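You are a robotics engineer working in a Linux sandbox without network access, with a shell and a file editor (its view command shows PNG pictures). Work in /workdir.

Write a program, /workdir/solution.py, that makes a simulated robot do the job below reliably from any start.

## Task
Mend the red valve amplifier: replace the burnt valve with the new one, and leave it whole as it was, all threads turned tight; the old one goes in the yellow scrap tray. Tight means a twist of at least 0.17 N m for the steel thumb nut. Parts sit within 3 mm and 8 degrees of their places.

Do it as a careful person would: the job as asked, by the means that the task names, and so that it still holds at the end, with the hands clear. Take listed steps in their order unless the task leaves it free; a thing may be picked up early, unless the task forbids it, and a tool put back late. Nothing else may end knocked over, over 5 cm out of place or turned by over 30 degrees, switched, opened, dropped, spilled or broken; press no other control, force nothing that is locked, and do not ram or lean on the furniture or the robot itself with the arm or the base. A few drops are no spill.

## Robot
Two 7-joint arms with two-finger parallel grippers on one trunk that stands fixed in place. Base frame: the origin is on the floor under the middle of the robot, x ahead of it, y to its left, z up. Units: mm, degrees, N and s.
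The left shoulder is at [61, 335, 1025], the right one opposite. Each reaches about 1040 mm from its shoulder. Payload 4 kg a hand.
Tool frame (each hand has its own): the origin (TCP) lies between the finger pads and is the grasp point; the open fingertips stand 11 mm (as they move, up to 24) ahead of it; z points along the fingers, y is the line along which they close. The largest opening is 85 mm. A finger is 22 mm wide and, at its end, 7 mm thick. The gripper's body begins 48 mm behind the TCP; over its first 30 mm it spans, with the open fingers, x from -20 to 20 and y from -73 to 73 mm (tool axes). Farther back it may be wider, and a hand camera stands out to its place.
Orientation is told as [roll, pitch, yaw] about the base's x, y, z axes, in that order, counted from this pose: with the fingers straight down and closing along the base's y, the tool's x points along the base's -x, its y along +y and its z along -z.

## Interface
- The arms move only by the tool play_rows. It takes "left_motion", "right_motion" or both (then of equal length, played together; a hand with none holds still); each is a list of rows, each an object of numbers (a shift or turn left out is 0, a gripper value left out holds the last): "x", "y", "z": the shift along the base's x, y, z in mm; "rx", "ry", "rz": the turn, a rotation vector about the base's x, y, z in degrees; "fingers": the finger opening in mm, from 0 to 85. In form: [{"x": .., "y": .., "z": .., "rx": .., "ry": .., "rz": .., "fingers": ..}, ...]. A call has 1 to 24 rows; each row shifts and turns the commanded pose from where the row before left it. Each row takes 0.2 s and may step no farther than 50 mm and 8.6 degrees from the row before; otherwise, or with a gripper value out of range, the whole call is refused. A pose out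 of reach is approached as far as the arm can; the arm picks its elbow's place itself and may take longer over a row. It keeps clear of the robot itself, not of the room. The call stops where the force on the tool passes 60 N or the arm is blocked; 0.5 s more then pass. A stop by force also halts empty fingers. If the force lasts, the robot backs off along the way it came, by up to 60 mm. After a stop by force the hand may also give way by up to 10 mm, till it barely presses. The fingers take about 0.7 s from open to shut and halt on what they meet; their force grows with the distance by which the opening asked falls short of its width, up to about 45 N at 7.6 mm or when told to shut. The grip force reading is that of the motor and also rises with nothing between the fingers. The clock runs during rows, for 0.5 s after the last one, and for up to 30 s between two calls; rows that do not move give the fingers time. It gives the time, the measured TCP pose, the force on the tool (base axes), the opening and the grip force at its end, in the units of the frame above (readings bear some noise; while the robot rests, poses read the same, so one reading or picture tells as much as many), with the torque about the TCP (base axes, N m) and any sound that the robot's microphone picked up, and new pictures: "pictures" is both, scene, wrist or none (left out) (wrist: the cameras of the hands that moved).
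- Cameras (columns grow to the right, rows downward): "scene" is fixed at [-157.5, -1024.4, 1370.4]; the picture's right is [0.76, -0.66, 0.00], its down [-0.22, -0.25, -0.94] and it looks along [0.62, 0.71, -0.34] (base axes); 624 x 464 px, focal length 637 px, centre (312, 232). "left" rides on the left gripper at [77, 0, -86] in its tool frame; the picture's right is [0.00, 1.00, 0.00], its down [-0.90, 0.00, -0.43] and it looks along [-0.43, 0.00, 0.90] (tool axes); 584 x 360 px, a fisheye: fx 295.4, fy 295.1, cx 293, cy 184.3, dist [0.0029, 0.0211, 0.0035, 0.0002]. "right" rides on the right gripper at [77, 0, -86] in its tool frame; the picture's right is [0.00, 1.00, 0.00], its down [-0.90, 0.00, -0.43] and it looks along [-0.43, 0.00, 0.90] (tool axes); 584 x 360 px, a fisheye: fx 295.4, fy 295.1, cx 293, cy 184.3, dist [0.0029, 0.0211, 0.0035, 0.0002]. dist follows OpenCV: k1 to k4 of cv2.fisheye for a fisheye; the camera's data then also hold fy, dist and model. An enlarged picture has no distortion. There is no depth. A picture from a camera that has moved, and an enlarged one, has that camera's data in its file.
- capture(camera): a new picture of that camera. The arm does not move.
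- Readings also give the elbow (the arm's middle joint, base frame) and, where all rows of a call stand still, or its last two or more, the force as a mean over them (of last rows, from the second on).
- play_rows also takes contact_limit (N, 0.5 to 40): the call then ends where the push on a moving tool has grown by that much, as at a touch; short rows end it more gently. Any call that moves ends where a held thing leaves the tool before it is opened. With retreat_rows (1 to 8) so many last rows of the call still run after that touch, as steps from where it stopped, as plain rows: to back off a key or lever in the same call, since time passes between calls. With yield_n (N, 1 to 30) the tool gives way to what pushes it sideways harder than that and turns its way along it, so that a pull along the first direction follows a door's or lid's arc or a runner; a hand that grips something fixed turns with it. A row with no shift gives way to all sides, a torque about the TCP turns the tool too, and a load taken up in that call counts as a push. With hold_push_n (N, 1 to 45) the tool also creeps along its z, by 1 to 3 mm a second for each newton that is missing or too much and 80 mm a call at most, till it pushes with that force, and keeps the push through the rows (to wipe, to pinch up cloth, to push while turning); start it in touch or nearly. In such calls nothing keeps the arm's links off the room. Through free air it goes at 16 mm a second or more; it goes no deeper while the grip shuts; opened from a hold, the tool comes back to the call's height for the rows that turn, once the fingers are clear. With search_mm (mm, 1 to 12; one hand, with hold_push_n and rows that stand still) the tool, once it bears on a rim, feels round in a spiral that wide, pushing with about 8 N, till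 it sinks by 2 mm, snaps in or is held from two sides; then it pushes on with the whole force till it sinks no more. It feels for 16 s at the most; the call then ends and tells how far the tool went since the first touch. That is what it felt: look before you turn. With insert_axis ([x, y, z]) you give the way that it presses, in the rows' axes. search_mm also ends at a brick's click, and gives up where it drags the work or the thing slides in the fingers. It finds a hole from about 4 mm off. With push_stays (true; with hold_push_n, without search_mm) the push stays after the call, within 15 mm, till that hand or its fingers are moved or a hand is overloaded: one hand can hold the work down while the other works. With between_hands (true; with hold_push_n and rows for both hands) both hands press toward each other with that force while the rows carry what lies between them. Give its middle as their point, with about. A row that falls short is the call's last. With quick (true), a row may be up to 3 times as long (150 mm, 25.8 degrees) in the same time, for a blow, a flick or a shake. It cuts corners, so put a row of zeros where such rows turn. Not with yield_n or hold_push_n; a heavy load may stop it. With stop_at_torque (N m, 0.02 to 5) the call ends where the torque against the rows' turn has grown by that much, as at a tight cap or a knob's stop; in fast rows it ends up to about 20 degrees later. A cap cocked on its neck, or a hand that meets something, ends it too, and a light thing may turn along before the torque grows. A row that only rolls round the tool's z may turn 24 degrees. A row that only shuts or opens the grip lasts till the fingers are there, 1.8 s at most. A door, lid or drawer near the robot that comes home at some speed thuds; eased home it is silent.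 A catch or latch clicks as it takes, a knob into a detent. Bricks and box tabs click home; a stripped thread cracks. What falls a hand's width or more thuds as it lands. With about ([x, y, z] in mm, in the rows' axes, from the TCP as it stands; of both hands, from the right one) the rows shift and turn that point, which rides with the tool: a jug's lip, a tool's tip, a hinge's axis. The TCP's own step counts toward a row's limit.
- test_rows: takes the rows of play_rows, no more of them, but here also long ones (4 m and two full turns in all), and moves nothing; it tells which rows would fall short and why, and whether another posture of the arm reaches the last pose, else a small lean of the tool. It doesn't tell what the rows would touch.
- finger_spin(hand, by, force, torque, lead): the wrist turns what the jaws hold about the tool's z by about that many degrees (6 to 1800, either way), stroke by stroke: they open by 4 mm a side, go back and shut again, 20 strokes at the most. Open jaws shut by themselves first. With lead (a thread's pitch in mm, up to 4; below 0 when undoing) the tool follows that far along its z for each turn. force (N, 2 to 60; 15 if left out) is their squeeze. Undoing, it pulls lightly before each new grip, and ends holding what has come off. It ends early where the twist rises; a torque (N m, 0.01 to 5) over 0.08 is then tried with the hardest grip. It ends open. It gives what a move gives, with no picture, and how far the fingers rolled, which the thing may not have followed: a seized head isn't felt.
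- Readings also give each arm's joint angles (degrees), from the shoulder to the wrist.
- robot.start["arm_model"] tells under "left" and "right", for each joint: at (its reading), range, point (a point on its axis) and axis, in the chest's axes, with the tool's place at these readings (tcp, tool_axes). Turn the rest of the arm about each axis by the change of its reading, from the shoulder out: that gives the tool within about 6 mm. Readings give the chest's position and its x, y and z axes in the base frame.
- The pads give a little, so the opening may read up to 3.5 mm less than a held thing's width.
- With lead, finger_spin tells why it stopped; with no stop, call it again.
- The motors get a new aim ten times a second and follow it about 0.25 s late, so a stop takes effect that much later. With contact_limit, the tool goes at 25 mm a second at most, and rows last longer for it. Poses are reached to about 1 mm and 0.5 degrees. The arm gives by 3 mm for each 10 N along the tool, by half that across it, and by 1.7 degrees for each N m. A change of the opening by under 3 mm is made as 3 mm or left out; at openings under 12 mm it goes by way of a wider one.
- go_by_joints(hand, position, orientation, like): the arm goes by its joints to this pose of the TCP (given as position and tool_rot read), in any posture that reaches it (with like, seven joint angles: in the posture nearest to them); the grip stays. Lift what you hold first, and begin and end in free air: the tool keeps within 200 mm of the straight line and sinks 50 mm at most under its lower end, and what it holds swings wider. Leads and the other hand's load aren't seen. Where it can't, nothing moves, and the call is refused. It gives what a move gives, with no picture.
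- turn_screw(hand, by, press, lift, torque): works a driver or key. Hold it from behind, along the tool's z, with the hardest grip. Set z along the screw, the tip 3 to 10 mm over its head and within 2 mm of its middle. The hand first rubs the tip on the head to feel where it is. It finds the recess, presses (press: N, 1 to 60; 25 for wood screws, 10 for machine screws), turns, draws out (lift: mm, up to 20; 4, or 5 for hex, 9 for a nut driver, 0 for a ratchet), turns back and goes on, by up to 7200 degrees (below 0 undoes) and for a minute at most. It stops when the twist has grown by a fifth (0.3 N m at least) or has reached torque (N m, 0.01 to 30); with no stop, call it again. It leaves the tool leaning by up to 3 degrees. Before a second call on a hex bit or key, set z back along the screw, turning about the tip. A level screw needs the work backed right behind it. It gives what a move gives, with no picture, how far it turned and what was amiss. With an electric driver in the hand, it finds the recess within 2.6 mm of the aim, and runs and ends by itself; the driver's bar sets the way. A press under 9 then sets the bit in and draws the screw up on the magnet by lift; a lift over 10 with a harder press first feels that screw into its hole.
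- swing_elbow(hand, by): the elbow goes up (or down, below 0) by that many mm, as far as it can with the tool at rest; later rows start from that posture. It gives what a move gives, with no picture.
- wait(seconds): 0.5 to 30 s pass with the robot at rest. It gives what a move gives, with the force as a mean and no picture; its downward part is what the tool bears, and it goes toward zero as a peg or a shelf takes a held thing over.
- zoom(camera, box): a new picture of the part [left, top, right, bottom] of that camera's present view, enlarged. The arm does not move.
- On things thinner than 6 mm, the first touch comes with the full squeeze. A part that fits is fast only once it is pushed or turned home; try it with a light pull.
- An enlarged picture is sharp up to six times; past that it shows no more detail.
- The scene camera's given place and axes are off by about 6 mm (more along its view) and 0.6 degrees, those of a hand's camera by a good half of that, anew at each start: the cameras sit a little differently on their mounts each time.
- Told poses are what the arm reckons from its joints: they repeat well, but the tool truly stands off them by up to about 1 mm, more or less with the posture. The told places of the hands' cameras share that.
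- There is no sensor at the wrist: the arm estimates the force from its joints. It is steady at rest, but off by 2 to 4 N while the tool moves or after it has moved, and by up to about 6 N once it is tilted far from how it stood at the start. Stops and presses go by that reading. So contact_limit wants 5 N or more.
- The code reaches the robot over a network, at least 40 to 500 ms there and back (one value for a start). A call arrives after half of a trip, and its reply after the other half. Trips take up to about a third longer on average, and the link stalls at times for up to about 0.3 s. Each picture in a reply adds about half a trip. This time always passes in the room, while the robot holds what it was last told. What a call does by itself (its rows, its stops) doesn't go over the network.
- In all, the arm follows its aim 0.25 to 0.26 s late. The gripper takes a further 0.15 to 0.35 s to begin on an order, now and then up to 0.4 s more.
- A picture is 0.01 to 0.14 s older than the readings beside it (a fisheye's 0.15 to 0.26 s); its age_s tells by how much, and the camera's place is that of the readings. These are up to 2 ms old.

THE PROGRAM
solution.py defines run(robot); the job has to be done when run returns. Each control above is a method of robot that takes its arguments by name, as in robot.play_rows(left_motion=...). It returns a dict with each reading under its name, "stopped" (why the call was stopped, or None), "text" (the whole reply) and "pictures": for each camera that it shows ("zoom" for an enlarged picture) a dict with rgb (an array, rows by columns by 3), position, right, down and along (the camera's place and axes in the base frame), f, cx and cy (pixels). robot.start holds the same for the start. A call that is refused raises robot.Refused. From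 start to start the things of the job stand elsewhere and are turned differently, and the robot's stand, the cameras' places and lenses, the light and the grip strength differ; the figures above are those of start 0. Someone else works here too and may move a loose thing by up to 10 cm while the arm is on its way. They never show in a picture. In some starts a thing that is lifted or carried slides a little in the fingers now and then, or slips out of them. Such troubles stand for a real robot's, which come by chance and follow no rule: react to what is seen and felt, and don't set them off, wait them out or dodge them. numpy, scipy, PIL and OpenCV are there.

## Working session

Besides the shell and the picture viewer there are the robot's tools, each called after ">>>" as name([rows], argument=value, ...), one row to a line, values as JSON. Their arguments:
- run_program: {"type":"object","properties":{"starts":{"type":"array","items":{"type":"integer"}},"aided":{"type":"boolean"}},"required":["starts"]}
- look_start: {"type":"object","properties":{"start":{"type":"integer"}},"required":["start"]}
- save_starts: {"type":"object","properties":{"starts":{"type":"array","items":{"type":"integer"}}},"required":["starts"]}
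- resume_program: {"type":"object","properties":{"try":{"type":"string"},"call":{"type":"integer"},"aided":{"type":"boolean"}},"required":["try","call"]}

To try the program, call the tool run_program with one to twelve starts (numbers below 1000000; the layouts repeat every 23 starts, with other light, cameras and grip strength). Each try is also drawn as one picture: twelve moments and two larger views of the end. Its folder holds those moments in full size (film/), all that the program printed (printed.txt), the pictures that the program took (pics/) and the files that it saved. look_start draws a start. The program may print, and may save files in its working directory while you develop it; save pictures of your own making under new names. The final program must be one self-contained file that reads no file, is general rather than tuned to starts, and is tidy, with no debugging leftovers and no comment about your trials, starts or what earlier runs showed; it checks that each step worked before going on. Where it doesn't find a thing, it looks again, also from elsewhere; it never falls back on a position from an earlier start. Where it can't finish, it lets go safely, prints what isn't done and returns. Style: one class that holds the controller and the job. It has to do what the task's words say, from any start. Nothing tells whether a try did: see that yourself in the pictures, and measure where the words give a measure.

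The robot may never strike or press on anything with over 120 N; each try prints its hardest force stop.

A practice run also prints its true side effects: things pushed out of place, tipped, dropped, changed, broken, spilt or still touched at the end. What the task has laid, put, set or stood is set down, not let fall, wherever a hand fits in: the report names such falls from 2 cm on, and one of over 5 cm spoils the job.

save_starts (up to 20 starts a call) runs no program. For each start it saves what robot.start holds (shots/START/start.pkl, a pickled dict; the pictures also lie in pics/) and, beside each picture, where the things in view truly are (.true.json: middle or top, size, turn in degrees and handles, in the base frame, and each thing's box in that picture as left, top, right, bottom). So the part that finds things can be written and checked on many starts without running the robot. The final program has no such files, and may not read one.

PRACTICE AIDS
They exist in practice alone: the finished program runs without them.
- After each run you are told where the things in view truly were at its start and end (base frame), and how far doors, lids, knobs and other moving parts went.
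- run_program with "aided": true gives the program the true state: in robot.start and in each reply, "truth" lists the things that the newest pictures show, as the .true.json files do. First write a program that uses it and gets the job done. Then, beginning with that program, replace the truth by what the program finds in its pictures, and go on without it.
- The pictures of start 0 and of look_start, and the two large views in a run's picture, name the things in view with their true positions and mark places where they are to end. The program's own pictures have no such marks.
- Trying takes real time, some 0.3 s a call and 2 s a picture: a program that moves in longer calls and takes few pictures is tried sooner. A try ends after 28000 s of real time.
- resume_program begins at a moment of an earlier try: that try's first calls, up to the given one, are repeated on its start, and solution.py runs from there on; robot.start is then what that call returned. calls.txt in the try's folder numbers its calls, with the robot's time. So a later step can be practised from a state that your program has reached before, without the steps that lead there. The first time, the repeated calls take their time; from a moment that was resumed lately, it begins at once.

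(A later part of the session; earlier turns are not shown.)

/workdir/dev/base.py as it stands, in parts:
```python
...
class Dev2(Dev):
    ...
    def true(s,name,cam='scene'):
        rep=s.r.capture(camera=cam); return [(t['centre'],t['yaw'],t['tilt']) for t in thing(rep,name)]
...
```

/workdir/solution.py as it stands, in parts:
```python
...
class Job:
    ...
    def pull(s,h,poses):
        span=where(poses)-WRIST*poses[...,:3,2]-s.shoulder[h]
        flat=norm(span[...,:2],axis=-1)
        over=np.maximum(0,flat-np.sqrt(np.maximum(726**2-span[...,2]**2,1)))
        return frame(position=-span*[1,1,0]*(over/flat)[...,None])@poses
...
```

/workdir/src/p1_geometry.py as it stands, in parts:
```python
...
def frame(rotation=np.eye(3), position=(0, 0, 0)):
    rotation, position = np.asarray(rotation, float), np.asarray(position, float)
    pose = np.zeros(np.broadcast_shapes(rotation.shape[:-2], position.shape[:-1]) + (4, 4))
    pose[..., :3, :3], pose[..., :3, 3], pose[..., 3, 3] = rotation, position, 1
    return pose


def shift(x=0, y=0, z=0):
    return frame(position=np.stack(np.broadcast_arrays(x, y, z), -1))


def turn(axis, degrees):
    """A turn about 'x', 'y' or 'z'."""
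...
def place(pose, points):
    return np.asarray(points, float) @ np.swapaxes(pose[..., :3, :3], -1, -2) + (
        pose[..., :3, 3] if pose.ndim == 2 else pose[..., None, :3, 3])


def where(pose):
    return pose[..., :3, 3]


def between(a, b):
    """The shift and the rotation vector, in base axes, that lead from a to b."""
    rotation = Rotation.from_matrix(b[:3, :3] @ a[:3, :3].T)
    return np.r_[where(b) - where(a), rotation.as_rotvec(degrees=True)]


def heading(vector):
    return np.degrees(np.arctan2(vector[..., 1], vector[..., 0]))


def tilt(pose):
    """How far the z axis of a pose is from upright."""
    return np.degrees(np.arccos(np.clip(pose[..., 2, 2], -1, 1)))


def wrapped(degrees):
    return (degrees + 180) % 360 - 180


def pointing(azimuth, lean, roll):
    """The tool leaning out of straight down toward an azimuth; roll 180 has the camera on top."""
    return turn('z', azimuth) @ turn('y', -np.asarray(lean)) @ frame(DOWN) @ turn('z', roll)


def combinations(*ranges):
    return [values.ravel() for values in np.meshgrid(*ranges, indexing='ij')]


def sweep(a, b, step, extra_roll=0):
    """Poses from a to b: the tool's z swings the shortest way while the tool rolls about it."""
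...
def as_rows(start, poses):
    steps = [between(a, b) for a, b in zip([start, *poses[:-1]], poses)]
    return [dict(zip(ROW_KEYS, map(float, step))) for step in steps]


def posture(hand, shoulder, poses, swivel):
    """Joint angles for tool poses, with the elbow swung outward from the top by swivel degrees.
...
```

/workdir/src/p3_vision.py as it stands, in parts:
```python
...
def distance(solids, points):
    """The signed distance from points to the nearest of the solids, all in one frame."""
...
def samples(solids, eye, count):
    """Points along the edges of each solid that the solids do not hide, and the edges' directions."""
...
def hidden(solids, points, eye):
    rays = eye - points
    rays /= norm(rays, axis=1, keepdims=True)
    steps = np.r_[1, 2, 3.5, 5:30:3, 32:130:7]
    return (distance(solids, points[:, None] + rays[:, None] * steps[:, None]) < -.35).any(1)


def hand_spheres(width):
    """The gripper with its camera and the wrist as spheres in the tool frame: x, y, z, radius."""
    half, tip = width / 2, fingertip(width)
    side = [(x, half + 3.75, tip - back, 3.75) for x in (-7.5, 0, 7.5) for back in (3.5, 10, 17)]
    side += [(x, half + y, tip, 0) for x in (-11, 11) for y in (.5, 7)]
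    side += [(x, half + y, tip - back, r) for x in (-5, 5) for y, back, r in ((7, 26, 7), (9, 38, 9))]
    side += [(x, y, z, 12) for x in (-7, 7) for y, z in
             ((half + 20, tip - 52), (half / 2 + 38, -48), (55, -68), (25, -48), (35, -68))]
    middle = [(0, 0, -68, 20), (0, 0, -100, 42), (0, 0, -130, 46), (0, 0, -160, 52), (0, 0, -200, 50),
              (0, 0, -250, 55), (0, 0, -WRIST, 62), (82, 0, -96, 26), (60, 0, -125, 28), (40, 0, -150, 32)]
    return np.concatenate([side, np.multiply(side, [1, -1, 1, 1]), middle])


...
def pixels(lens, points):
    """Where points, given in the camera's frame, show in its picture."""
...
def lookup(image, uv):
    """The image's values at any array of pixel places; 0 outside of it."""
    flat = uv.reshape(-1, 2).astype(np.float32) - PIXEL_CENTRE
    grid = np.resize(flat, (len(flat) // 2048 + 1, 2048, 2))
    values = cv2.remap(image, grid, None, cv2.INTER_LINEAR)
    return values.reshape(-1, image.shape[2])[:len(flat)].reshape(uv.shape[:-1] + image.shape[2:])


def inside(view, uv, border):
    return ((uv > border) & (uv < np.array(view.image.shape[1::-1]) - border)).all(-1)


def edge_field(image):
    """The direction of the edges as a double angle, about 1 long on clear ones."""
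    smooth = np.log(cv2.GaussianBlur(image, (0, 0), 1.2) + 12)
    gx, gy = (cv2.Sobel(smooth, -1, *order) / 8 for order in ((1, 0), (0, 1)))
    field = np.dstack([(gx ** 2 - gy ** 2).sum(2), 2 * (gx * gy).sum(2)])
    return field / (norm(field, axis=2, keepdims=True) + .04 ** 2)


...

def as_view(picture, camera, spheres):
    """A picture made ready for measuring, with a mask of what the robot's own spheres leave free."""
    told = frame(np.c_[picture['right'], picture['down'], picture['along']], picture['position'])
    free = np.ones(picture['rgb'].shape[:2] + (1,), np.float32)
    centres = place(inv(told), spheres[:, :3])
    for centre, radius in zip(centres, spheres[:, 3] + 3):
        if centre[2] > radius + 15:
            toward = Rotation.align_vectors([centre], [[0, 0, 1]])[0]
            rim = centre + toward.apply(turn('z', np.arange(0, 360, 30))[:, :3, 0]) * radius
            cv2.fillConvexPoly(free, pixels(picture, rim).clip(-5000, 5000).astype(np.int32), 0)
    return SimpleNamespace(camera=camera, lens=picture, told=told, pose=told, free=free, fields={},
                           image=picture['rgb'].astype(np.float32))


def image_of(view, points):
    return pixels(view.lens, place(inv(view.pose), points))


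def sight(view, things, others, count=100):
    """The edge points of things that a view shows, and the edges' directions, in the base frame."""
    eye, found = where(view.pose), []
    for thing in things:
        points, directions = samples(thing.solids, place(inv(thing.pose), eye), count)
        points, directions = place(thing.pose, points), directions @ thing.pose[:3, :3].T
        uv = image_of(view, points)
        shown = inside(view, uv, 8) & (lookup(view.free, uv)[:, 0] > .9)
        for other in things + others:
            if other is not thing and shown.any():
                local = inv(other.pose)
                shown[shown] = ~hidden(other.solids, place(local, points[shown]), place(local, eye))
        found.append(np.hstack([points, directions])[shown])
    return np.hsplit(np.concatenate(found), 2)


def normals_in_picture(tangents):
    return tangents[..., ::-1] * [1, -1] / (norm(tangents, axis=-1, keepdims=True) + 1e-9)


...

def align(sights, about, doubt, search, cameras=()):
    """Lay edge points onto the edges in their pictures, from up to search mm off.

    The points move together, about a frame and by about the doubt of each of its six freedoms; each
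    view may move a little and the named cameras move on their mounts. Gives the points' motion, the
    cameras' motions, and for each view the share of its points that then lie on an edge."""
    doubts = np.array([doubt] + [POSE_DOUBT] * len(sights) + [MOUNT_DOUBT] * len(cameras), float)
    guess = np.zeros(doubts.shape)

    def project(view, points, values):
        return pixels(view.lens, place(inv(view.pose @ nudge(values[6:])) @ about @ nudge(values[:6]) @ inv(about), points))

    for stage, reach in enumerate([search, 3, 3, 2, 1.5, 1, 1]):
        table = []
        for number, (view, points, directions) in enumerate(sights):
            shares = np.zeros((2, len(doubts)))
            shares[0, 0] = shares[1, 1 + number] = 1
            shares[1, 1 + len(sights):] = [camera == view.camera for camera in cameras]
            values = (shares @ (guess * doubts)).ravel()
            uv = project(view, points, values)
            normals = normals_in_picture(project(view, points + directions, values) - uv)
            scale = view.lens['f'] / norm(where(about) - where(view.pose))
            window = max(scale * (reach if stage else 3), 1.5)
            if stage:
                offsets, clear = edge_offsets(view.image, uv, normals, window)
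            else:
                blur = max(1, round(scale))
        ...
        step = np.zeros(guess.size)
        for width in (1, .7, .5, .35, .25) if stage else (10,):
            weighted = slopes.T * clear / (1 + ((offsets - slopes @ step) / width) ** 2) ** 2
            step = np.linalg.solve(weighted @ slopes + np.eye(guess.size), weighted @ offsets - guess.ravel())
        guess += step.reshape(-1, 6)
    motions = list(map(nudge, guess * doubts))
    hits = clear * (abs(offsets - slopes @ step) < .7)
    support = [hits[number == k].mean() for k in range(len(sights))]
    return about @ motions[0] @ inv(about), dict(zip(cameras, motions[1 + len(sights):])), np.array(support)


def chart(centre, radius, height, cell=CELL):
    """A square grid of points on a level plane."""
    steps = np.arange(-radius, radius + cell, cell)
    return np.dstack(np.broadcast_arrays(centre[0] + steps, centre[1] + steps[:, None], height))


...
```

View /tmp/m.png

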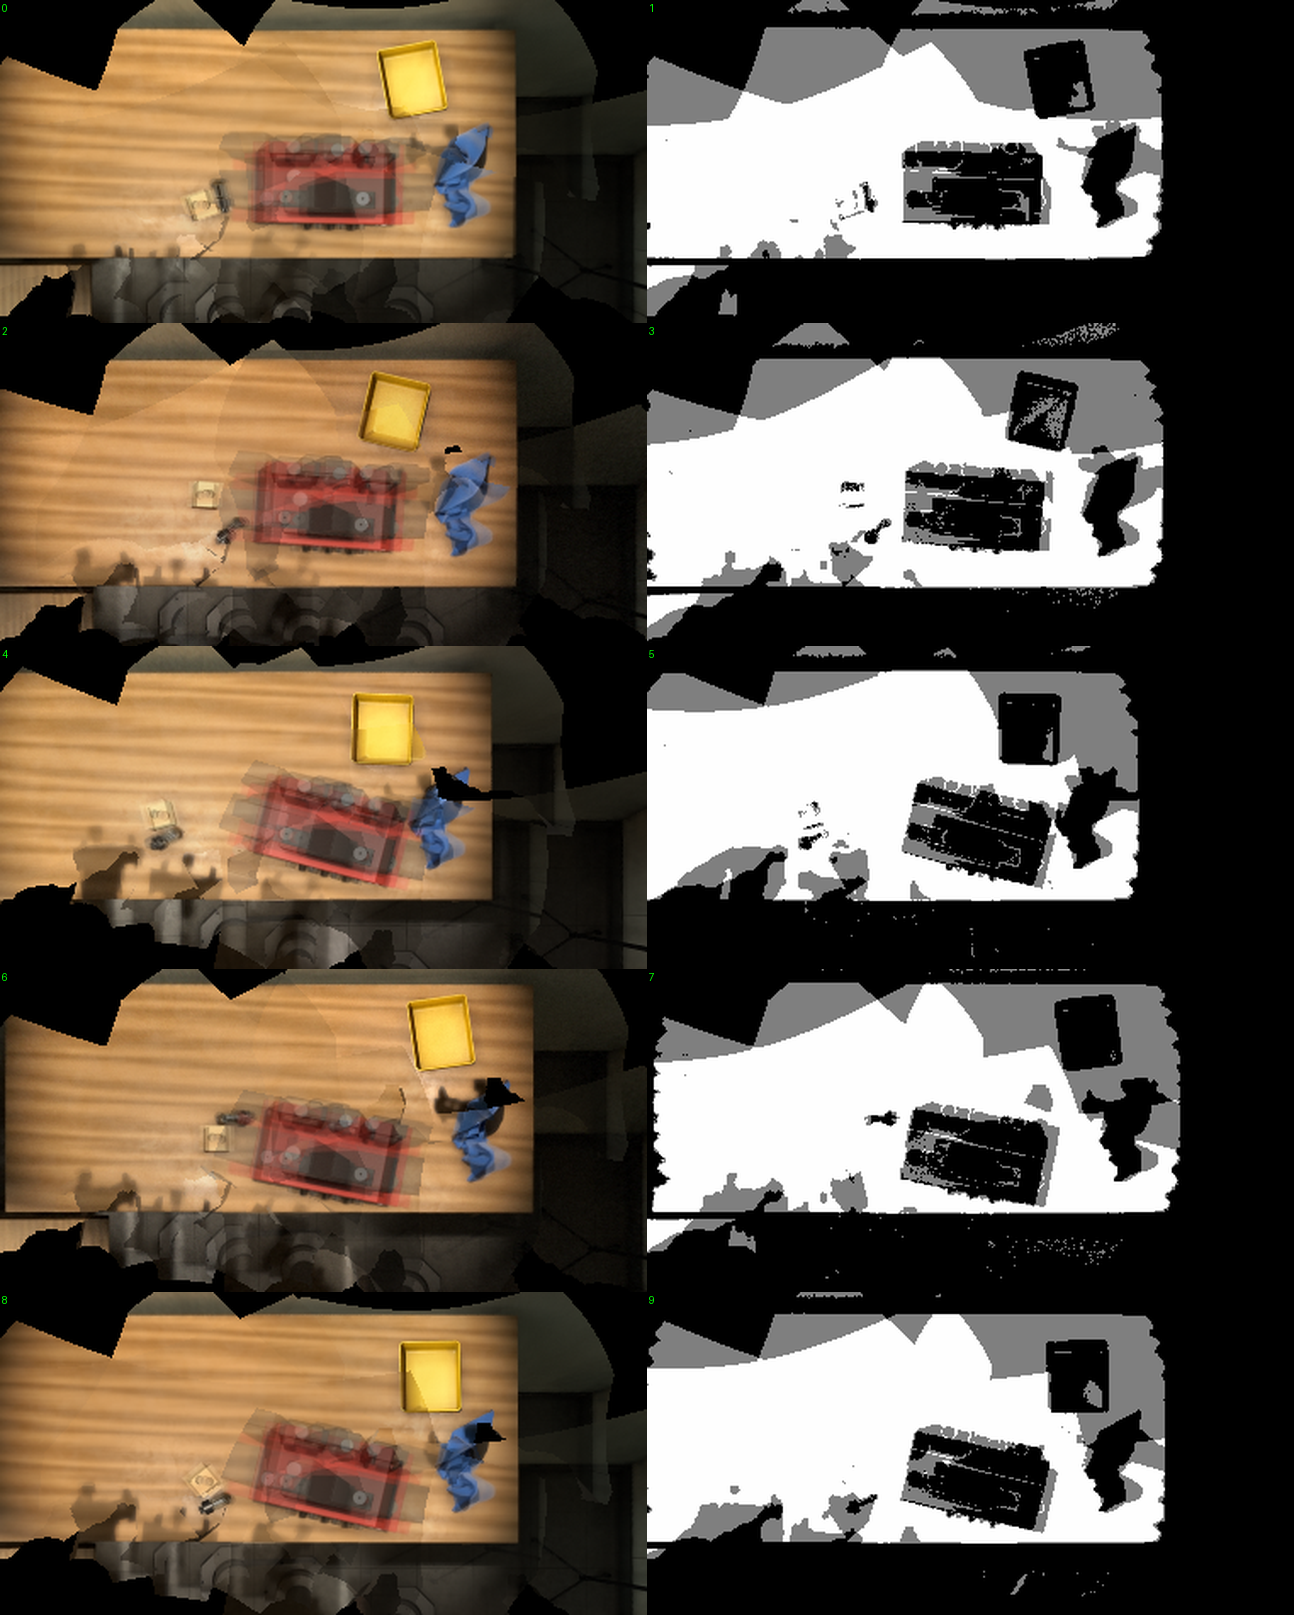

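```bash
cd /workdir && cat dev/e7.py dev/e8.py dev/e9.py dev/e10.py dev/e11.py; for r in 009 010 011 012 013; do echo == $r; cut -c1-260 runs/${r}_start0/printed.txt | tail -14; done
```

```text
def run(robot):
    d=Dev2(robot)
    d.move('right',[616,-149,950],ori(0,0,-92))
    d.move('right',[520,-200,950],ori(0,0,-92))
    p=d.cap('right','top0')
    d.move('right',[650,-240,950],ori(0,0,-92))
    d.move('right',[650,-240,790],ori(0,0,-92))
    d.move('right',[650,-240,770],step=3,contact_limit=6)
    d.play('right',[{'fingers':40},{'z':40},{'z':40},{'z':40},{'z':40},{'z':40}])
    d.move('right',[450,-300,1050],ori(0,0,-92))
    d.move('left',[625,103,950],ori(0,0,88-31),fingers=36)
    z=828
    for k in range(50):
        d.quiet=True
        d.move('left',[625,103,z],ori(0,0,88-31))
        d.play('left',[{'fingers':0}]+[{'rz':15.5,'z':0.03}]*4+[{}])
        z+=0.12
        z0=d.last['left_position'][2]
        if k>33:
            d.play('left',[{'z':4},{},{}])
            print(k,d.last['left_position'],z0)
            if d.last['left_position'][2]>z0+2.5: break
            d.play('left',[{'z':-4}])
        d.play('left',[{'fingers':33}])
    d.quiet=False
    d.play('left',[{'z':10},{'z':10},{'z':40},{'z':40}])
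    d.move('left',[560,180,930],ori(0,0,88))
    d.move('left',[560,180,790],ori(0,0,88))
    d.move('left',[560,180,770],step=3,contact_limit=6)
    d.play('left',[{'fingers':40},{'z':40},{'z':40},{'z':40},{'z':40},{'z':40}])
    d.move('left',[450,300,1050],ori(0,0,88))
    d.move('right',[620,-23,960],ori(0,0,-92),fingers=80)
    d.move('right',[620,-23,880],ori(0,0,-92))
    d.play('right',[{'fingers':0},{},{}])
    for k in range(3): d.play('right',[{'z':5},{},{}])
    d.move('right',[620,-23,985],step=20)
    print(d.true('guard'))
    p=d.cap('scene','s1');  d.zoomat('scene',p,[620,-23,880],100,'s1z')
    p=d.cap('right','g1')
    d.move('right',[580,-520,985],ori(0,0,-92-0))
    d.move('right',[580,-520,850])
    d.move('right',[580,-520,825],step=3,contact_limit=6)
    d.play('right',[{'fingers':80},{'z':40},{'z':40},{'z':40},{'z':40}])
    print(d.true('guard'))
    d.move('right',[619,-69,1000],ori(0,0,-182))
    p=d.cap('right','top1'); d.zoomat('right',p,[640,-40,800],150,'top1z')
    d.move('right',[619,-69,930],ori(0,0,-92),fingers=50)
    p=d.cap('right','v1'); d.zoomat('right',p,[619,-69,835],70,'v1z')
    d.move('right',[619,-69,865],ori(0,0,-92))
    d.play('right',[{'fingers':0},{},{}])
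    for k in range(6): d.play('right',[{'z':3},{},{}])
    d.move('right',[619,-69,960],step=20)
    print(d.true('burnt'))
    p=d.cap('right','v2'); d.zoomat('right',p,[619,-69,797],40,'v2z')
    p=d.cap('scene','s2');  d.zoomat('scene',p,[619,-69,900],40,'s2z')
def run(robot):
    d=Dev2(robot)
    for dx,dy,yaw in [(0,0,-92),(0,0,-115),(0,0,-160),(1.5,0,-92),(3,0,-92),(0,4.5,-92)]:
        d.quiet=True
        d.move('right',[618.8+dx,-69.3+dy,885],ori(0,0,yaw)); d.play('right',[{}])
        print('==',dx,dy,yaw,d.last['right_position'],d.true('burnt'))
        d.quiet=False
        d.move('right',[618.8+dx,-69.3+dy,860],step=2,contact_limit=6)
        d.play('right',[{}]*8,hold_push_n=25)
        print(d.true('burnt'))
        d.play('right',[{'z':3}]*8)
        d.sync('right')
def run(robot):
    d=Dev2(robot)
    for dx,dy,yaw in [(0,0,0),(1.2,0,0),(0,2,0),(2.5,0,0),(0,0,1),(0,3.5,0),(0,0,2)]:
        fine(d,'right',np.array([620.3+dx,-22.9+dy,905]),ori(0,0,-92.2+yaw))
        print('==',dx,dy,yaw,d.last['right_position'],d.last['right_tool_rot'],d.true('guard'))
        d.move('right',[620.3+dx,-22.9+dy,870],step=2,contact_limit=7)
        print(d.true('guard'))
        d.play('right',[{}]*4,hold_push_n=12)
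        print(d.true('guard'))
        d.quiet=True
        d.play('right',[{'z':4}]*8)
        d.quiet=False
        d.sync('right')
def run(robot):
    d=Dev2(robot)
    for dx,dy,tilt in [(0,0,0),(1,0,0),(0,1.7,0),(2.5,0,0),(0,3.3,0),(0,0,3),(0,0,6)]:
        R=Rot.from_euler('y',tilt,degrees=True).as_matrix()@ori(0,0,-92)
        off=-R[:,2]*21-[0,0,21]
        fine(d,'right',np.array([615.8+dx,-149+dy,845])+off,R)
        print('==',dx,dy,tilt,d.last['right_position'],d.last['right_tool_rot'],d.true('nut')[1])
        d.move('right',np.array([615.8+dx,-149+dy,824])+off,step=2,contact_limit=6)
        print(d.true('nut')[1])
        d.play('right',[{}]*4,hold_push_n=8)
        print(d.true('nut')[1])
        d.quiet=True
        d.play('right',[{'z':4}]*6)
        d.quiet=False
        d.sync('right')
    dx=2.5
    fine(d,'right',np.array([615.8+dx,-149,845]),ori(0,0,-92))
    d.move('right',np.array([615.8+dx,-149,824]),step=2,contact_limit=6)
    rep=d.play('right',[{}]*4,hold_push_n=8,search_mm=4)
    print(rep['text'][-400:],d.true('nut')[1])
def run(robot):
    d=Dev2(robot)
    d.quiet=True
    for k,tq in enumerate([.22,.22,.22,.22,.22,.3,.3,.4,.4,.6,.6,1.5]):
        fine(d,'right',np.array([616,-149,828]),ori(0,0,-92+31))
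        t0=d.last['time_s']
        rep=d.note(robot.finger_spin(hand='right',by=60,lead=0.8,torque=tq)); d.sync('right')
        print(tq,round(d.last['time_s']-t0,1),d.last['right_position'],d.last['right_tool_rot'],d.last['right_width'],{k:v for k,v in brief(rep).items() if 'joints' not in k},d.true('nut')[1])
== 009
play None {} e[-0.8 -0.7 -0.8] right t 591.7 [580.5, -520.1, 999.1] [0.1, -0.2, -92.2] F [0.5, 1.1, -2.4] T [-0.16, 0.23, -0.14] w 80.5 0.2 j7 71.8
[([581.0, -520.0, 794.0], -92.0, 0)]
play None {} e[-1.9 -0.6 -1.2] right t 595.3 [617.1, -69.6, 998.8] [0.1, 0.0, 178.2] F [2.0, 0.8, -0.4] T [-0.3, 0.29, -0.19] w 80.5 0.0 j7 -44.9
play None {} e[-1.2 -0.6  0.1] right t 599.9 [617.8, -69.6, 930.1] [0.0, 0.1, -92.1] F [-1.0, -0.5, 0.7] T [0.18, 0.02, -0.18] w 50.5 0.2 j7 36.7
play None {} e[-1.7 -0.7  0. ] right t 601.8 [617.3, -69.7, 865.0] [-0.1, 0.0, -92.1] F [2.3, -0.3, -2.4] T [-0.04, 0.17, -0.08] w 50.5 0.1 j7 33.5
play None {} e[-0.9 -1.2  0.7] right t 603.9 [618.1, -70.2, 865.7] [0.1, 0.2, -92.2] F [3.8, -1.4, -0.3] T [-0.28, -0.04, -0.07] w 30.0 44.5 j7 33.6
play None {} e[-0.9 -1.2 -2.3] right t 605.3 [618.1, -70.2, 865.7] [0.1, 0.2, -92.2] F [4.7, -0.5, -4.6] T [-0.26, -0.11, -0.12] w 30.0 44.7 j7 33.6
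play None {} e[-0.9 -1.2 -5.3] right t 606.6 [618.1, -70.2, 865.7] [0.1, 0.3, -92.2] F [5.6, 0.1, -9.1] T [-0.2, -0.2, -0.12] w 30.0 44.0 j7 33.6
play None {} e[-0.9 -1.3 -7.9] right t 607.9 [618.1, -70.3, 866.1] [0.0, 0.3, -92.2] F [6.4, 0.8, -12.9] T [-0.14, -0.25, -0.12] w 30.0 44.1 j7 33.7
play None {} e[-0.7 -1.1 -7.7] right t 609.3 [618.3, -70.1, 869.3] [0.0, 0.3, -92.2] F [3.9, 1.3, -11.6] T [-0.23, -0.53, -0.2] w 30.0 43.8 j7 33.8
play None {'heard': 'pop'} e[-1.  -0.9 -0.3] right t 610.6 [618.0, -69.9, 879.7] [-0.3, 0.0, -92.2] F [1.8, 1.8, -2.2] T [-0.24, 0.07, -0.27] w 30.0 45.3 j7 34.5
play None {} e[-1.2 -1.1 -0.1] right t 611.9 [617.8, -70.1, 882.9] [-0.2, 0.0, -92.2] F [0.8, 1.6, -2.5] T [-0.21, -0.07, -0.29] w 30.0 44.3 j7 34.7
play None {} e[-1.1 -1.1 -0.2] right t 613.5 [617.9, -70.1, 959.8] [-0.3, 0.1, -92.2] F [-0.8, -0.2, -1.8] T [0.11, -0.12, -0.07] w 30.0 44.7 j7 38.5
[([618.0, -69.0, 930.0], -92.0, 1)]
== 010
play stopped in row 13 (right hand): the force on the tool change {} e[0. 0. 0.] right t 659.5 [620.9, -68.5, 870.7] [-0.5, -0.1, -92.0] F [1.0, 0.9, 1.3] T [-0.19, 0.27, 0.13] w 30.0 44.5 j7 35.8
play None {'heard': 'snap'} e[0. 0. 0.] right t 661.8 [619.6, -69.5, 860.0] [-0.5, -0.1, -92.0] F [-8.4, -6.7, 24.5] T [-0.06, 0.38, 0.03] w 30.0 44.2 j7 35.3
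[([619.0, -69.0, 837.0], -92.0, 1)]
play None {} e[  0.4   0.2 -20.4] right t 664.5 [620.0, -69.3, 863.6] [-0.7, -0.2, -92.0] F [-1.0, -0.8, -5.3] T [-0.45, 0.55, -0.21] w 30.0 45.1 j7 35.9
== 3 0 -92 [622.4, -68.8, 889.9] [([622.0, -68.0, 867.0], -92.0, 1)]
play stopped in row 13 (right hand): the force on the tool change {} e[0. 0. 0.] right t 670.1 [622.4, -68.1, 870.8] [0.3, 0.2, -92.0] F [1.6, -1.4, 2.2] T [0.19, 0.13, -0.09] w 30.0 44.8 j7 35.3
play None {} e[0. 0. 0.] right t 672.4 [622.9, -67.9, 870.7] [0.6, 0.5, -92.0] F [-1.5, -0.3, 24.3] T [-0.2, 0.45, -0.09] w 30.0 44.8 j7 35.3
[([623.0, -67.0, 847.0], -92.0, 1)]
play None {} e[ -0.4  -0.7 -15.2] right t 675.1 [622.5, -68.6, 879.5] [0.1, 0.1, -92.0] F [2.9, -1.1, -3.0] T [0.18, 0.29, -0.34] w 30.0 44.6 j7 36.2
== 0 4.5 -92 [618.4, -65.1, 884.3] [([618.0, -64.0, 861.0], -84.0, 0)]
play stopped in row 11 (right hand): the force on the tool change {} e[0. 0. 0.] right t 680.4 [618.2, -64.6, 870.7] [0.1, 0.1, -92.0] F [1.5, 0.7, 0.3] T [-0.08, 0.22, -0.12] w 29.5 44.5 j7 35.2
play None {} e[0. 0. 0.] right t 682.7 [619.7, -63.6, 870.5] [0.2, 0.3, -92.0] F [-2.3, -2.6, 24.0] T [-0.11, 0.6, -0.14] w 29.5 45.0 j7 35.5
[([619.0, -63.0, 848.0], -84.0, 0)]
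play None {} e[ -1.6  -1.1 -17.5] right t 685.4 [618.1, -64.7, 877.0] [0.2, 0.1, -92.0] F [2.8, -0.6, -3.2] T [0.18, 0.34, -0.2] w 29.5 45.2 j7 35.8
== 011
play stopped in row 17 (right hand): the force on the tool change {} e[0. 0. 0.] right t 651.1 [620.9, -23.3, 880.1] [0.1, 0.1, -91.4] F [1.1, 1.7, -0.3] T [-0.27, 0.2, -0.3] w 56.0 44.1 j7 34.0
[([620.0, -23.0, 840.0], -91.0, 0)]
play None {} e[0. 0. 0.] right t 653.0 [620.9, -23.3, 880.0] [0.1, 0.1, -91.4] F [-1.3, -1.8, 10.0] T [0.14, 0.54, -0.46] w 56.0 44.4 j7 34.1
[([620.0, -23.0, 840.0], -91.0, 0)]
== 0 3.5 0 [620.0, -19.6, 905.0] [-0.2, -0.2, -92.3] [([619.0, -20.0, 865.0], -92.0, 0)]
play stopped in row 9 (right hand): the force on the tool changed {} e[0. 0. 0.] right t 666.1 [620.6, -19.3, 894.4] [-0.2, -0.1, -92.3] F [1.3, 2.8, -2.5] T [-0.5, 0.18, -0.04] w 56.0 44.3 j7 34.6
[([620.0, -19.0, 854.0], -92.0, 0)]
play None {} e[0. 0. 0.] right t 668.0 [620.4, -18.8, 893.9] [0.1, 0.0, -92.3] F [-0.3, 0.5, 10.4] T [-0.16, -0.02, -0.02] w 56.0 44.5 j7 34.3
[([620.0, -19.0, 854.0], -92.0, 0)]
== 0 0 2 [620.7, -22.7, 904.5] [-0.4, 0.1, -90.0] [([620.0, -23.0, 864.0], -90.0, 0)]
play stopped in row 10 (right hand): the force on the tool change {} e[0. 0. 0.] right t 681.2 [620.3, -22.8, 894.1] [-0.5, 0.0, -90.0] F [2.1, 3.1, -1.5] T [-0.27, 0.19, 0.09] w 56.0 44.2 j7 37.2
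[([620.0, -23.0, 854.0], -90.0, 1)]
play None {} e[0. 0. 0.] right t 683.1 [620.5, -22.6, 894.0] [-0.4, 0.0, -90.0] F [0.2, -0.4, 10.6] T [-0.19, 0.35, 0.12] w 56.0 44.4 j7 37.3
[([620.0, -23.0, 854.0], -90.0, 0)]
== 012
== 0 0 6 [618.2, -149.7, 845.0] [-6.0, 0.2, -91.8] ([616.0, -149.0, 824.0], -50.0, 3)
play stopped in row 9 (right hand): the force on the tool changed {} e[0. 0. 0.] right t 379.6 [618.2, -149.4, 833.2] [-5.4, 0.2, -91.8] F [1.3, 1.9, -0.6] T [-0.38, 0.15, -0.04] w 25.5 45.0 j7 38.6
([616.0, -149.0, 812.0], -50.0, 0)
play None {} e[0. 0. 0.] right t 381.5 [618.3, -149.4, 833.2] [-5.7, 0.1, -92.1] F [-0.7, 0.3, 8.4] T [-0.17, -0.04, -0.06] w 25.5 44.9 j7 38.7
([616.0, -149.0, 812.0], -51.0, 0)
play stopped in row 5 (right hand): the force on the tool changed {} e[0. 0. 0.] right t 391.2 [617.9, -148.6, 840.1] [-0.2, -0.1, -91.7] F [-0.3, 0.3, 0.8] T [-0.08, -0.15, -0.12] w 25.2 44.9 j7 34.5
play stopped in row 4 (right hand): it sank and bears again, or i {'the right tool went since the first touch': [-1.7, -1.0, -6.5]} e[0. 0. 0.] right t 395.5 [616.4, -149.5, 833.6] [-0.3, 0.2, -91.7] F [0.7, 1.7, 0.9] T [-0.17, 0.0, -0.09] w 24.8 44.2 j7 34.5
79.6, 34.5]
right_elbow: [438.2, -403.0, 1194.0]
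right joints allow a turn about the tool's z of: [280.0, -140.0]
the right tool went since the first touch: [-1.7, -1.0, -6.5]
chest position: [0.1, 0.1, 1024.7]
chest axes: [[1.0, 0.0, 0.0], [0.0, 1.0, 0.0], [0.0, 0.0, 1.0]]
stopped in row 4 (right hand): it sank and bears again, or is held from two sides; the commanded pose is now the measured one ([616.0, -149.0, 812.0], -53.0, 0)
== 013
0.22 6.5 [617.3, -148.5, 828.2] [0.2, -0.1, -120.9] 36.0 {'stopped': None, 'time_s': 548.2, 'fingers rolled': 60.0, 'strokes': 1} ([616.0, -149.0, 807.0], -43.0, 0)
0.22 6.8 [617.3, -148.9, 827.7] [0.0, 0.1, -121.3] 35.2 {'stopped': None, 'time_s': 558.7, 'fingers rolled': 60.0, 'strokes': 1} ([616.0, -149.0, 807.0], -98.0, 0)
0.22 13.6 [616.9, -149.0, 828.2] [-0.1, 0.1, -84.0] 37.2 {'stopped': 'the twist at the wrist rose to the torque asked for', 'time_s': 577.8, 'fingers rolled': 17.0, 'strokes': 2} ([616.0, -149.0, 807.0], -106.0, 0)
0.22 12.1 [616.5, -149.0, 828.0] [-0.1, 0.1, -61.9] 37.5 {'stopped': 'the twist at the wrist rose to the torque asked for', 'time_s': 592.5, 'fingers rolled': 1.0, 'strokes': 2} ([616.0, -149.0, 807.0], -108.0, 0)
0.22 12.3 [616.6, -149.1, 827.9] [0.0, 0.1, -64.9] 37.2 {'stopped': 'the twist at the wrist rose to the torque asked for', 'time_s': 607.1, 'fingers rolled': 2.0, 'strokes': 2} ([616.0, -149.0, 807.0], -120.0, 0)
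0.3 12.7 [616.3, -148.5, 828.5] [0.0, -0.4, -64.9] 36.0 {'stopped': 'the twist at the wrist rose to the torque asked for', 'time_s': 627.6, 'fingers rolled': 1.0, 'strokes': 2} ([616.0, -149.0, 807.0], -133.0, 0)
0.3 12.1 [616.4, -148.6, 828.1] [0.0, 0.1, -67.0] 35.2 {'stopped': 'the twist at the wrist rose to the torque asked for', 'time_s': 647.5, 'fingers rolled': 2.0, 'strokes': 2} ([616.0, -149.0, 807.0], -135.0, 0)
0.4 12.2 [616.3, -148.5, 827.8] [0.1, 0.2, -71.2] 36.0 {'stopped': 'the twist at the wrist rose to the torque asked for', 'time_s': 661.9, 'fingers rolled': 2.0, 'strokes': 2} ([616.0, -149.0, 807.0], -138.0, 0)
0.4 12.3 [616.5, -149.2, 827.9] [0.1, 0.2, -73.0] 36.0 {'stopped': 'the twist at the wrist rose to the torque asked for', 'time_s': 676.6, 'fingers rolled': 10.0, 'strokes': 2} ([616.0, -149.0, 807.0], -139.0, 0)
0.6 15.7 [616.8, -149.1, 828.0] [-0.1, 0.1, -123.3] 36.5 {'stopped': None, 'time_s': 694.7, 'fingers rolled': 60.0, 'strokes': 2} ([616.0, -149.0, 807.0], -140.0, 0)
0.6 15.4 [616.8, -149.3, 827.8] [0.3, -0.3, -124.5] 36.5 {'stopped': None, 'time_s': 717.4, 'fingers rolled': 60.0, 'strokes': 2} ([616.0, -149.0, 807.0], -141.0, 0)
1.5 7.7 [616.9, -149.3, 827.5] [-0.2, 0.0, -120.8] 37.2 {'stopped': None, 'time_s': 730.6, 'fingers rolled': 60.0, 'strokes': 1} ([616.0, -149.0, 807.0], -142.0, 0)
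```

```bash
cd /workdir && cat > src/p0_head.py <<'E'
"""Mends the valve amplifier.

The thumb nuts and the guard come off and are parked on the table, the burnt valve is laid in the
scrap tray, the new one is pushed into the socket, and guard and nuts go back on. Things are found
by laying the edges of their shapes onto the pictures of the hands' cameras. Units: mm, degrees, N.
"""
from collections import namedtuple
from types import SimpleNamespace

import cv2
import numpy as np
from numpy.linalg import inv, norm
from scipy import ndimage
from scipy.spatial.transform import Rotation

HANDS = ('right', 'left')
DOWN = np.diag([-1., 1., -1.])
ROW_KEYS = ('x', 'y', 'z', 'rx', 'ry', 'rz')
ROW_TURN = 7.5
UPPER_ARM, FOREARM, WRIST, STRETCH = 421, 314.5, 309.5, 728
JOINT_SIGNS = {'left': (-1, 1, 1, 1, 1, 1, 1), 'right': (1, 1, -1, 1, -1, 1, -1)}
MOUNT_DOUBT = (4, 4, 4, .4, .4, .4)
POSE_DOUBT = (.5, .5, .5, .1, .1, .1)

E
cat > src/p2_parts.py <<'E'


# ---------------------------------------------------------------- the parts
# A solid stands upright in its thing's frame. It has a middle, half widths, and a rounding of its
# corners and of its top; it shows the edges of its top, foot and sides that 'tfs' names.
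Solid = namedtuple('Solid', 'x y a b foot top shows corner dome', defaults=('', 0, 0))
# A kind of thing has grips (tool poses in its frame), spins that leave it the same, and stances
# in which it rests on a level surface, each with the height at which its outline then lies.
Kind = namedtuple('Kind', 'solids middle size stances grips spins width lift', defaults=(None,) * 4)


def cylinder(x, y, radius, foot, top, shows='', dome=0):
    return Solid(x, y, radius, radius, foot, top, shows, radius, dome)


def moved(solids, pose):
    x, y, z = where(pose)
    return [part._replace(x=part.x + x, y=part.y + y, foot=part.foot + z, top=part.top + z) for part in solids]


def headings(step, span=360):
    return turn('z', np.arange(0, span, step))


def lying(radius, length):
    return shift(z=radius) @ headings(10) @ turn('y', 90) @ shift(z=-length / 2), radius


def grips(heights, depth, leans, azimuths=(0,)):
    """Tool poses that have a point of the thing's axis between the pads, depth ahead of the tool's origin."""
    height, lean, azimuth, roll = combinations(heights, leans, azimuths, (0, 180))
    return shift(z=height) @ pointing(azimuth, lean, roll) @ shift(z=-depth)


TABLE_HEIGHT, CHASSIS_HEIGHT, TRAY_FLOOR = 750, 46, 4
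STUD_X, STUD_HEIGHT, FLANGE = 126, 14, 3
SOCKET, IN_HOLDER = shift(46, 0, 1.5), shift(z=14)
PITCH, STROKE, TIGHT = .8, 62, .3

CHASSIS = Solid(0, 35.5, 159.6, 83.8, -CHASSIS_HEIGHT, -1, 't')
AMPLIFIER = Kind(
    [CHASSIS, Solid(-10, -54, 95, 9, -36, -10), cylinder(-8, 88, 12, 0, 52),
     Solid(76, 90.5, 43, 12.4, 0, 51, 't'), Solid(76, 90, 33, 23, 0, 44),
     Solid(-85.7, 90.5, 35, 12.4, 0, 43, 't'), Solid(-86, 90, 27, 23, 0, 37),
     cylinder(-STUD_X, 0, 2.5, 0, STUD_HEIGHT), cylinder(STUD_X, 0, 2.5, 0, STUD_HEIGHT),
     cylinder(-20, 0, 11.5, 0, 62), cylinder(-60, 0, 11.5, 0, 62), cylinder(46, 0, 17, 0, 11)],
    (0, 35, 0), 200, [(shift(z=CHASSIS_HEIGHT) @ headings(4), CHASSIS_HEIGHT)])
GUARD = Kind(
    [Solid(0, 0, 88.4, 27.7, 0, 88, 'ts'), Solid(0, 0, 142, 18, 0, FLANGE, 't')],
    (0, 0, 50), 145, [(headings(5, 180), 88)], grips([74], 4, (-30, -15, 0, 15, 30)), headings(360), 56, 100)
NUT = Kind(
    [cylinder(0, 0, 12.6, 0, 16, 't')],
    (0, 0, 8), 20, [(headings(360), 16), lying(12.4, 16)], grips([8], 20, (0, 45)), headings(15), 24, 50)
VALVE = Kind(
    [cylinder(0, 0, 15.9, 11, 28.2, 'tfs'), cylinder(0, 0, 14.9, 28.2, 79, 'ts', 14.9),
     cylinder(0, 0, 9.2, 0, 11, 's')],
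    (0, 0, 39.5), 45, [lying(15.5, 79)], grips((45, 52), 16, range(0, 91, 15)), headings(15), 30, 60)
HOLDER = Kind(
    [Solid(0, 0, 27.6, 27.6, 0, 25, 't'), cylinder(0, 0, 10.3, 24, 25, 't')],
    (0, 0, 20), 45, [(headings(8, 90), 25)], grips([18], 12, (-20, 0, 20), (0, 90)), headings(360), 55, 40)
TRAY = Kind(
    [Solid(0, 0, 62, 72, 0, TRAY_FLOOR)] + [Solid(x, 0, 1.3, 66, 0, 30, 't') for x in (-61.2, 61.2)]
    + [Solid(0, y, 56, 1.3, 0, 30, 't') for y in (-71.2, 71.2)],
    (0, 0, 20), 100, [(headings(5, 180), 30)])
E
python - <<'E'
s=open('/workdir/src/p3_vision.py').read()
s=s.replace("- PIXEL_CENTRE","- .5")
a=s.index('def chart(')
s=s[:a]+'''def chart(centre, radius, height, cell):
    """A square grid of points on a level plane."""
    steps = np.arange(-radius, radius + cell, cell)
    return np.dstack(np.broadcast_arrays(centre[0] + steps, centre[1] + steps[:, None], height))


def from_above(view, grid):
    """A view redrawn on a grid, and where it shows that grid."""
    uv = image_of(view, grid)
    return lookup(view.image, uv), lookup(view.free, uv)[..., 0] * inside(view, uv, 5)


def tints(view, grid):
    """For a grid: where a view shows it, its brightness, and the logarithms of red to green and green to blue."""
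    picture, shown = from_above(view, grid)
    red, green, blue = np.moveaxis(np.log(picture + 5), 2, 0)
    return shown > .9, picture.max(2), red - green, green - blue


def seek(kind, stances, height, views, centre, radius):
    """The poses near a centre at which a kind's outline at some height fits the views best."""
    cell, half = max(kind.size / 35, 1), min(kind.size, 35) + 5
    grid = chart(centre, radius + half * cell, height, cell)
    pictures, shown = zip(*(from_above(view, grid) for view in views))
    field = sum(edge_field(picture) * part[..., None] for picture, part in zip(pictures, shown))
    field = cv2.GaussianBlur(field / np.maximum(sum(shown), 1)[..., None], (0, 0), 1)
    scores = []
    for stance in stances:
        points, directions = samples(kind.solids, place(inv(stance), [0, 0, 5000]), 300)
        points, (x, y, _) = place(stance, points), stance[:3, :3] @ directions.T
        level = abs(points[:, 2] - height) < 10
        template = np.zeros((2 * half + 1, 2 * half + 1, 2), np.float32)
        columns, rows = np.round(points[level, :2] / cell + half).astype(int).T
        template[rows, columns] = np.c_[y * y - x * x, -2 * x * y][level]
        scores.append(cv2.matchTemplate(field, template, cv2.TM_CCORR) / (norm(template, axis=2).sum() + 1))
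    scores = np.array(scores)
    peaks = np.argwhere(scores == ndimage.maximum_filter(scores, (5, 9, 9), mode='wrap'))
    peaks = peaks[np.argsort(-scores[tuple(peaks.T)])[:40]]
    return [shift(*grid[row + half, column + half, :2]) @ stances[k] for k, row, column in peaks]
'''
s=s.replace('''def hand_spheres(''','''def body_points(solids):
    """Points that fill the solids."""
    found = []
    for part in solids:
        limits = (part.x - part.a, part.x + part.a), (part.y - part.b, part.y + part.b), (part.foot, part.top)
        points = np.transpose(combinations(*(np.linspace(a, b, int((b - a) / 22) + 3) for a, b in limits)))
        found.append(points[distance([part], points) < .1])
    return np.concatenate(found)


def hand_spheres(''')
s=s.replace("samples(thing.solids","samples(thing.kind.solids").replace("hidden(other.solids","hidden(other.kind.solids")
a=s.index('def sight('); b=s.index('def normals_in_picture')
s=s[:a]+'''def sight(view, solids, pose, others):
    """A view with the edge points of solids that it shows and the edges' directions, in the base frame."""
    eye = where(view.pose)
    points, directions = samples(solids, place(inv(pose), eye), 100)
    points, directions = place(pose, points), directions @ pose[:3, :3].T
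    uv = image_of(view, points)
    shown = inside(view, uv, 8) & (lookup(view.free, uv)[:, 0] > .9)
    for other in others:
        local = inv(other.pose)
        shown &= ~hidden(other.kind.solids, place(local, points), place(local, eye))
    return view, points[shown], directions[shown]


'''+s[b:]
s=s.replace('''def as_view(picture, camera, spheres):
    """A picture made ready for measuring, with a mask of what the robot's own spheres leave free."""
    told = frame(np.c_[picture['right'], picture['down'], picture['along']], picture['position'])
''','''def camera_pose(picture):
    return frame(np.c_[picture['right'], picture['down'], picture['along']], picture['position'])


def as_view(picture, mount, spheres):
    """A picture made ready for measuring, with a mask of what the robot's own spheres leave free."""
    pose = camera_pose(picture) @ mount
''').replace("place(inv(told), spheres","place(inv(pose), spheres").replace('''SimpleNamespace(camera=camera, lens=picture, told=told, pose=told, free=free, fields={},
                           image=''','''SimpleNamespace(lens=picture, pose=pose, free=free, fields={}, image=''')
s=s.replace("def align(sights, about, doubt, search, cameras=()):","def align(sights, about, doubt, search, mount_doubt=(0,) * 6):")
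s=s.replace('''view may move a little and the named cameras move on their mounts. Gives the points' motion, the
    cameras' motions, and for each view''','''view may move a little, and all of them with their camera on its mount. Gives the points' motion,
    the camera's motion, and for each view''')
s=s.replace("np.array([doubt] + [POSE_DOUBT] * len(sights) + [MOUNT_DOUBT] * len(cameras), float)","np.array([doubt, mount_doubt] + [POSE_DOUBT] * len(sights), float)")
s=s.replace('''            shares[0, 0] = shares[1, 1 + number] = 1
            shares[1, 1 + len(sights):] = [camera == view.camera for camera in cameras]
''','''            shares[0, 0] = shares[1, 1] = shares[1, 2 + number] = 1
''').replace("dict(zip(cameras, motions[1 + len(sights):]))","motions[1]")
open('/workdir/src/p3_vision.py','w').write(s)
E
cat > src/p4_job.py <<'E'


def middle(thing):
    return place(thing.pose, thing.kind.middle)


class Repair:
    """Moves the arms, keeps track of the things on the table, and does the job step by step.

    A step that goes wrong raises RuntimeError, and is then begun again from how things stand."""

    def __init__(self, robot):
        self.robot = robot
        self.state = dict(robot.start)
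        self.heard = ''
        self.shoulders = {hand: np.add(self.state['arm_model'][hand]['point'][1], self.state['chest position'])
                          for hand in HANDS}
        self.lenses = {hand: robot.start['pictures'][hand] for hand in HANDS}
        self.cameras = {hand: inv(self.tool(hand)) @ camera_pose(self.lenses[hand]) for hand in HANDS}
        self.mounts = {hand: frame() for hand in HANDS}
        self.hands, self.hand, self.held, self.grip = HANDS, None, None, None
        self.table, self.ground, self.margins = TABLE_HEIGHT, None, None
        self.things = []
        self.amplifier = self.add('amplifier', AMPLIFIER, frame(), True)
        self.guard = self.add('guard', GUARD, frame(), True)
        self.nuts = [self.add(f'{side} thumb nut', NUT, shift(x, 0, FLANGE), True)
                     for side, x in (('right', STUD_X), ('left', -STUD_X))]
        self.burnt = self.add('burnt valve', VALVE, SOCKET, True)
        self.new = self.add('new valve', VALVE, SOCKET)
        self.holder = self.add('valve holder', HOLDER)
        self.tray = self.add('scrap tray', TRAY)

    def add(self, name, kind, seat=None, seated=False, pose=None):
        thing = SimpleNamespace(name=name, kind=kind, seat=seat, seated=seated, pose=pose, hand=None, strokes=0)
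        self.things.append(thing)
        return thing

    def others(self, *but):
        return [thing for thing in self.things if thing.pose is not None and not any(thing is one for one in but)]

    # ------------------------------------------------------------ reach and room

    def tool(self, hand):
        rotation = Rotation.from_euler('xyz', self.state[hand + '_tool_rot'], degrees=True)
        return frame(rotation.as_matrix() @ DOWN, self.state[hand + '_position'])

    def nearest_hand(self, point):
        return min(self.hands, key=lambda hand: norm(point - self.shoulders[hand]))

    def ease(self, hand, poses):
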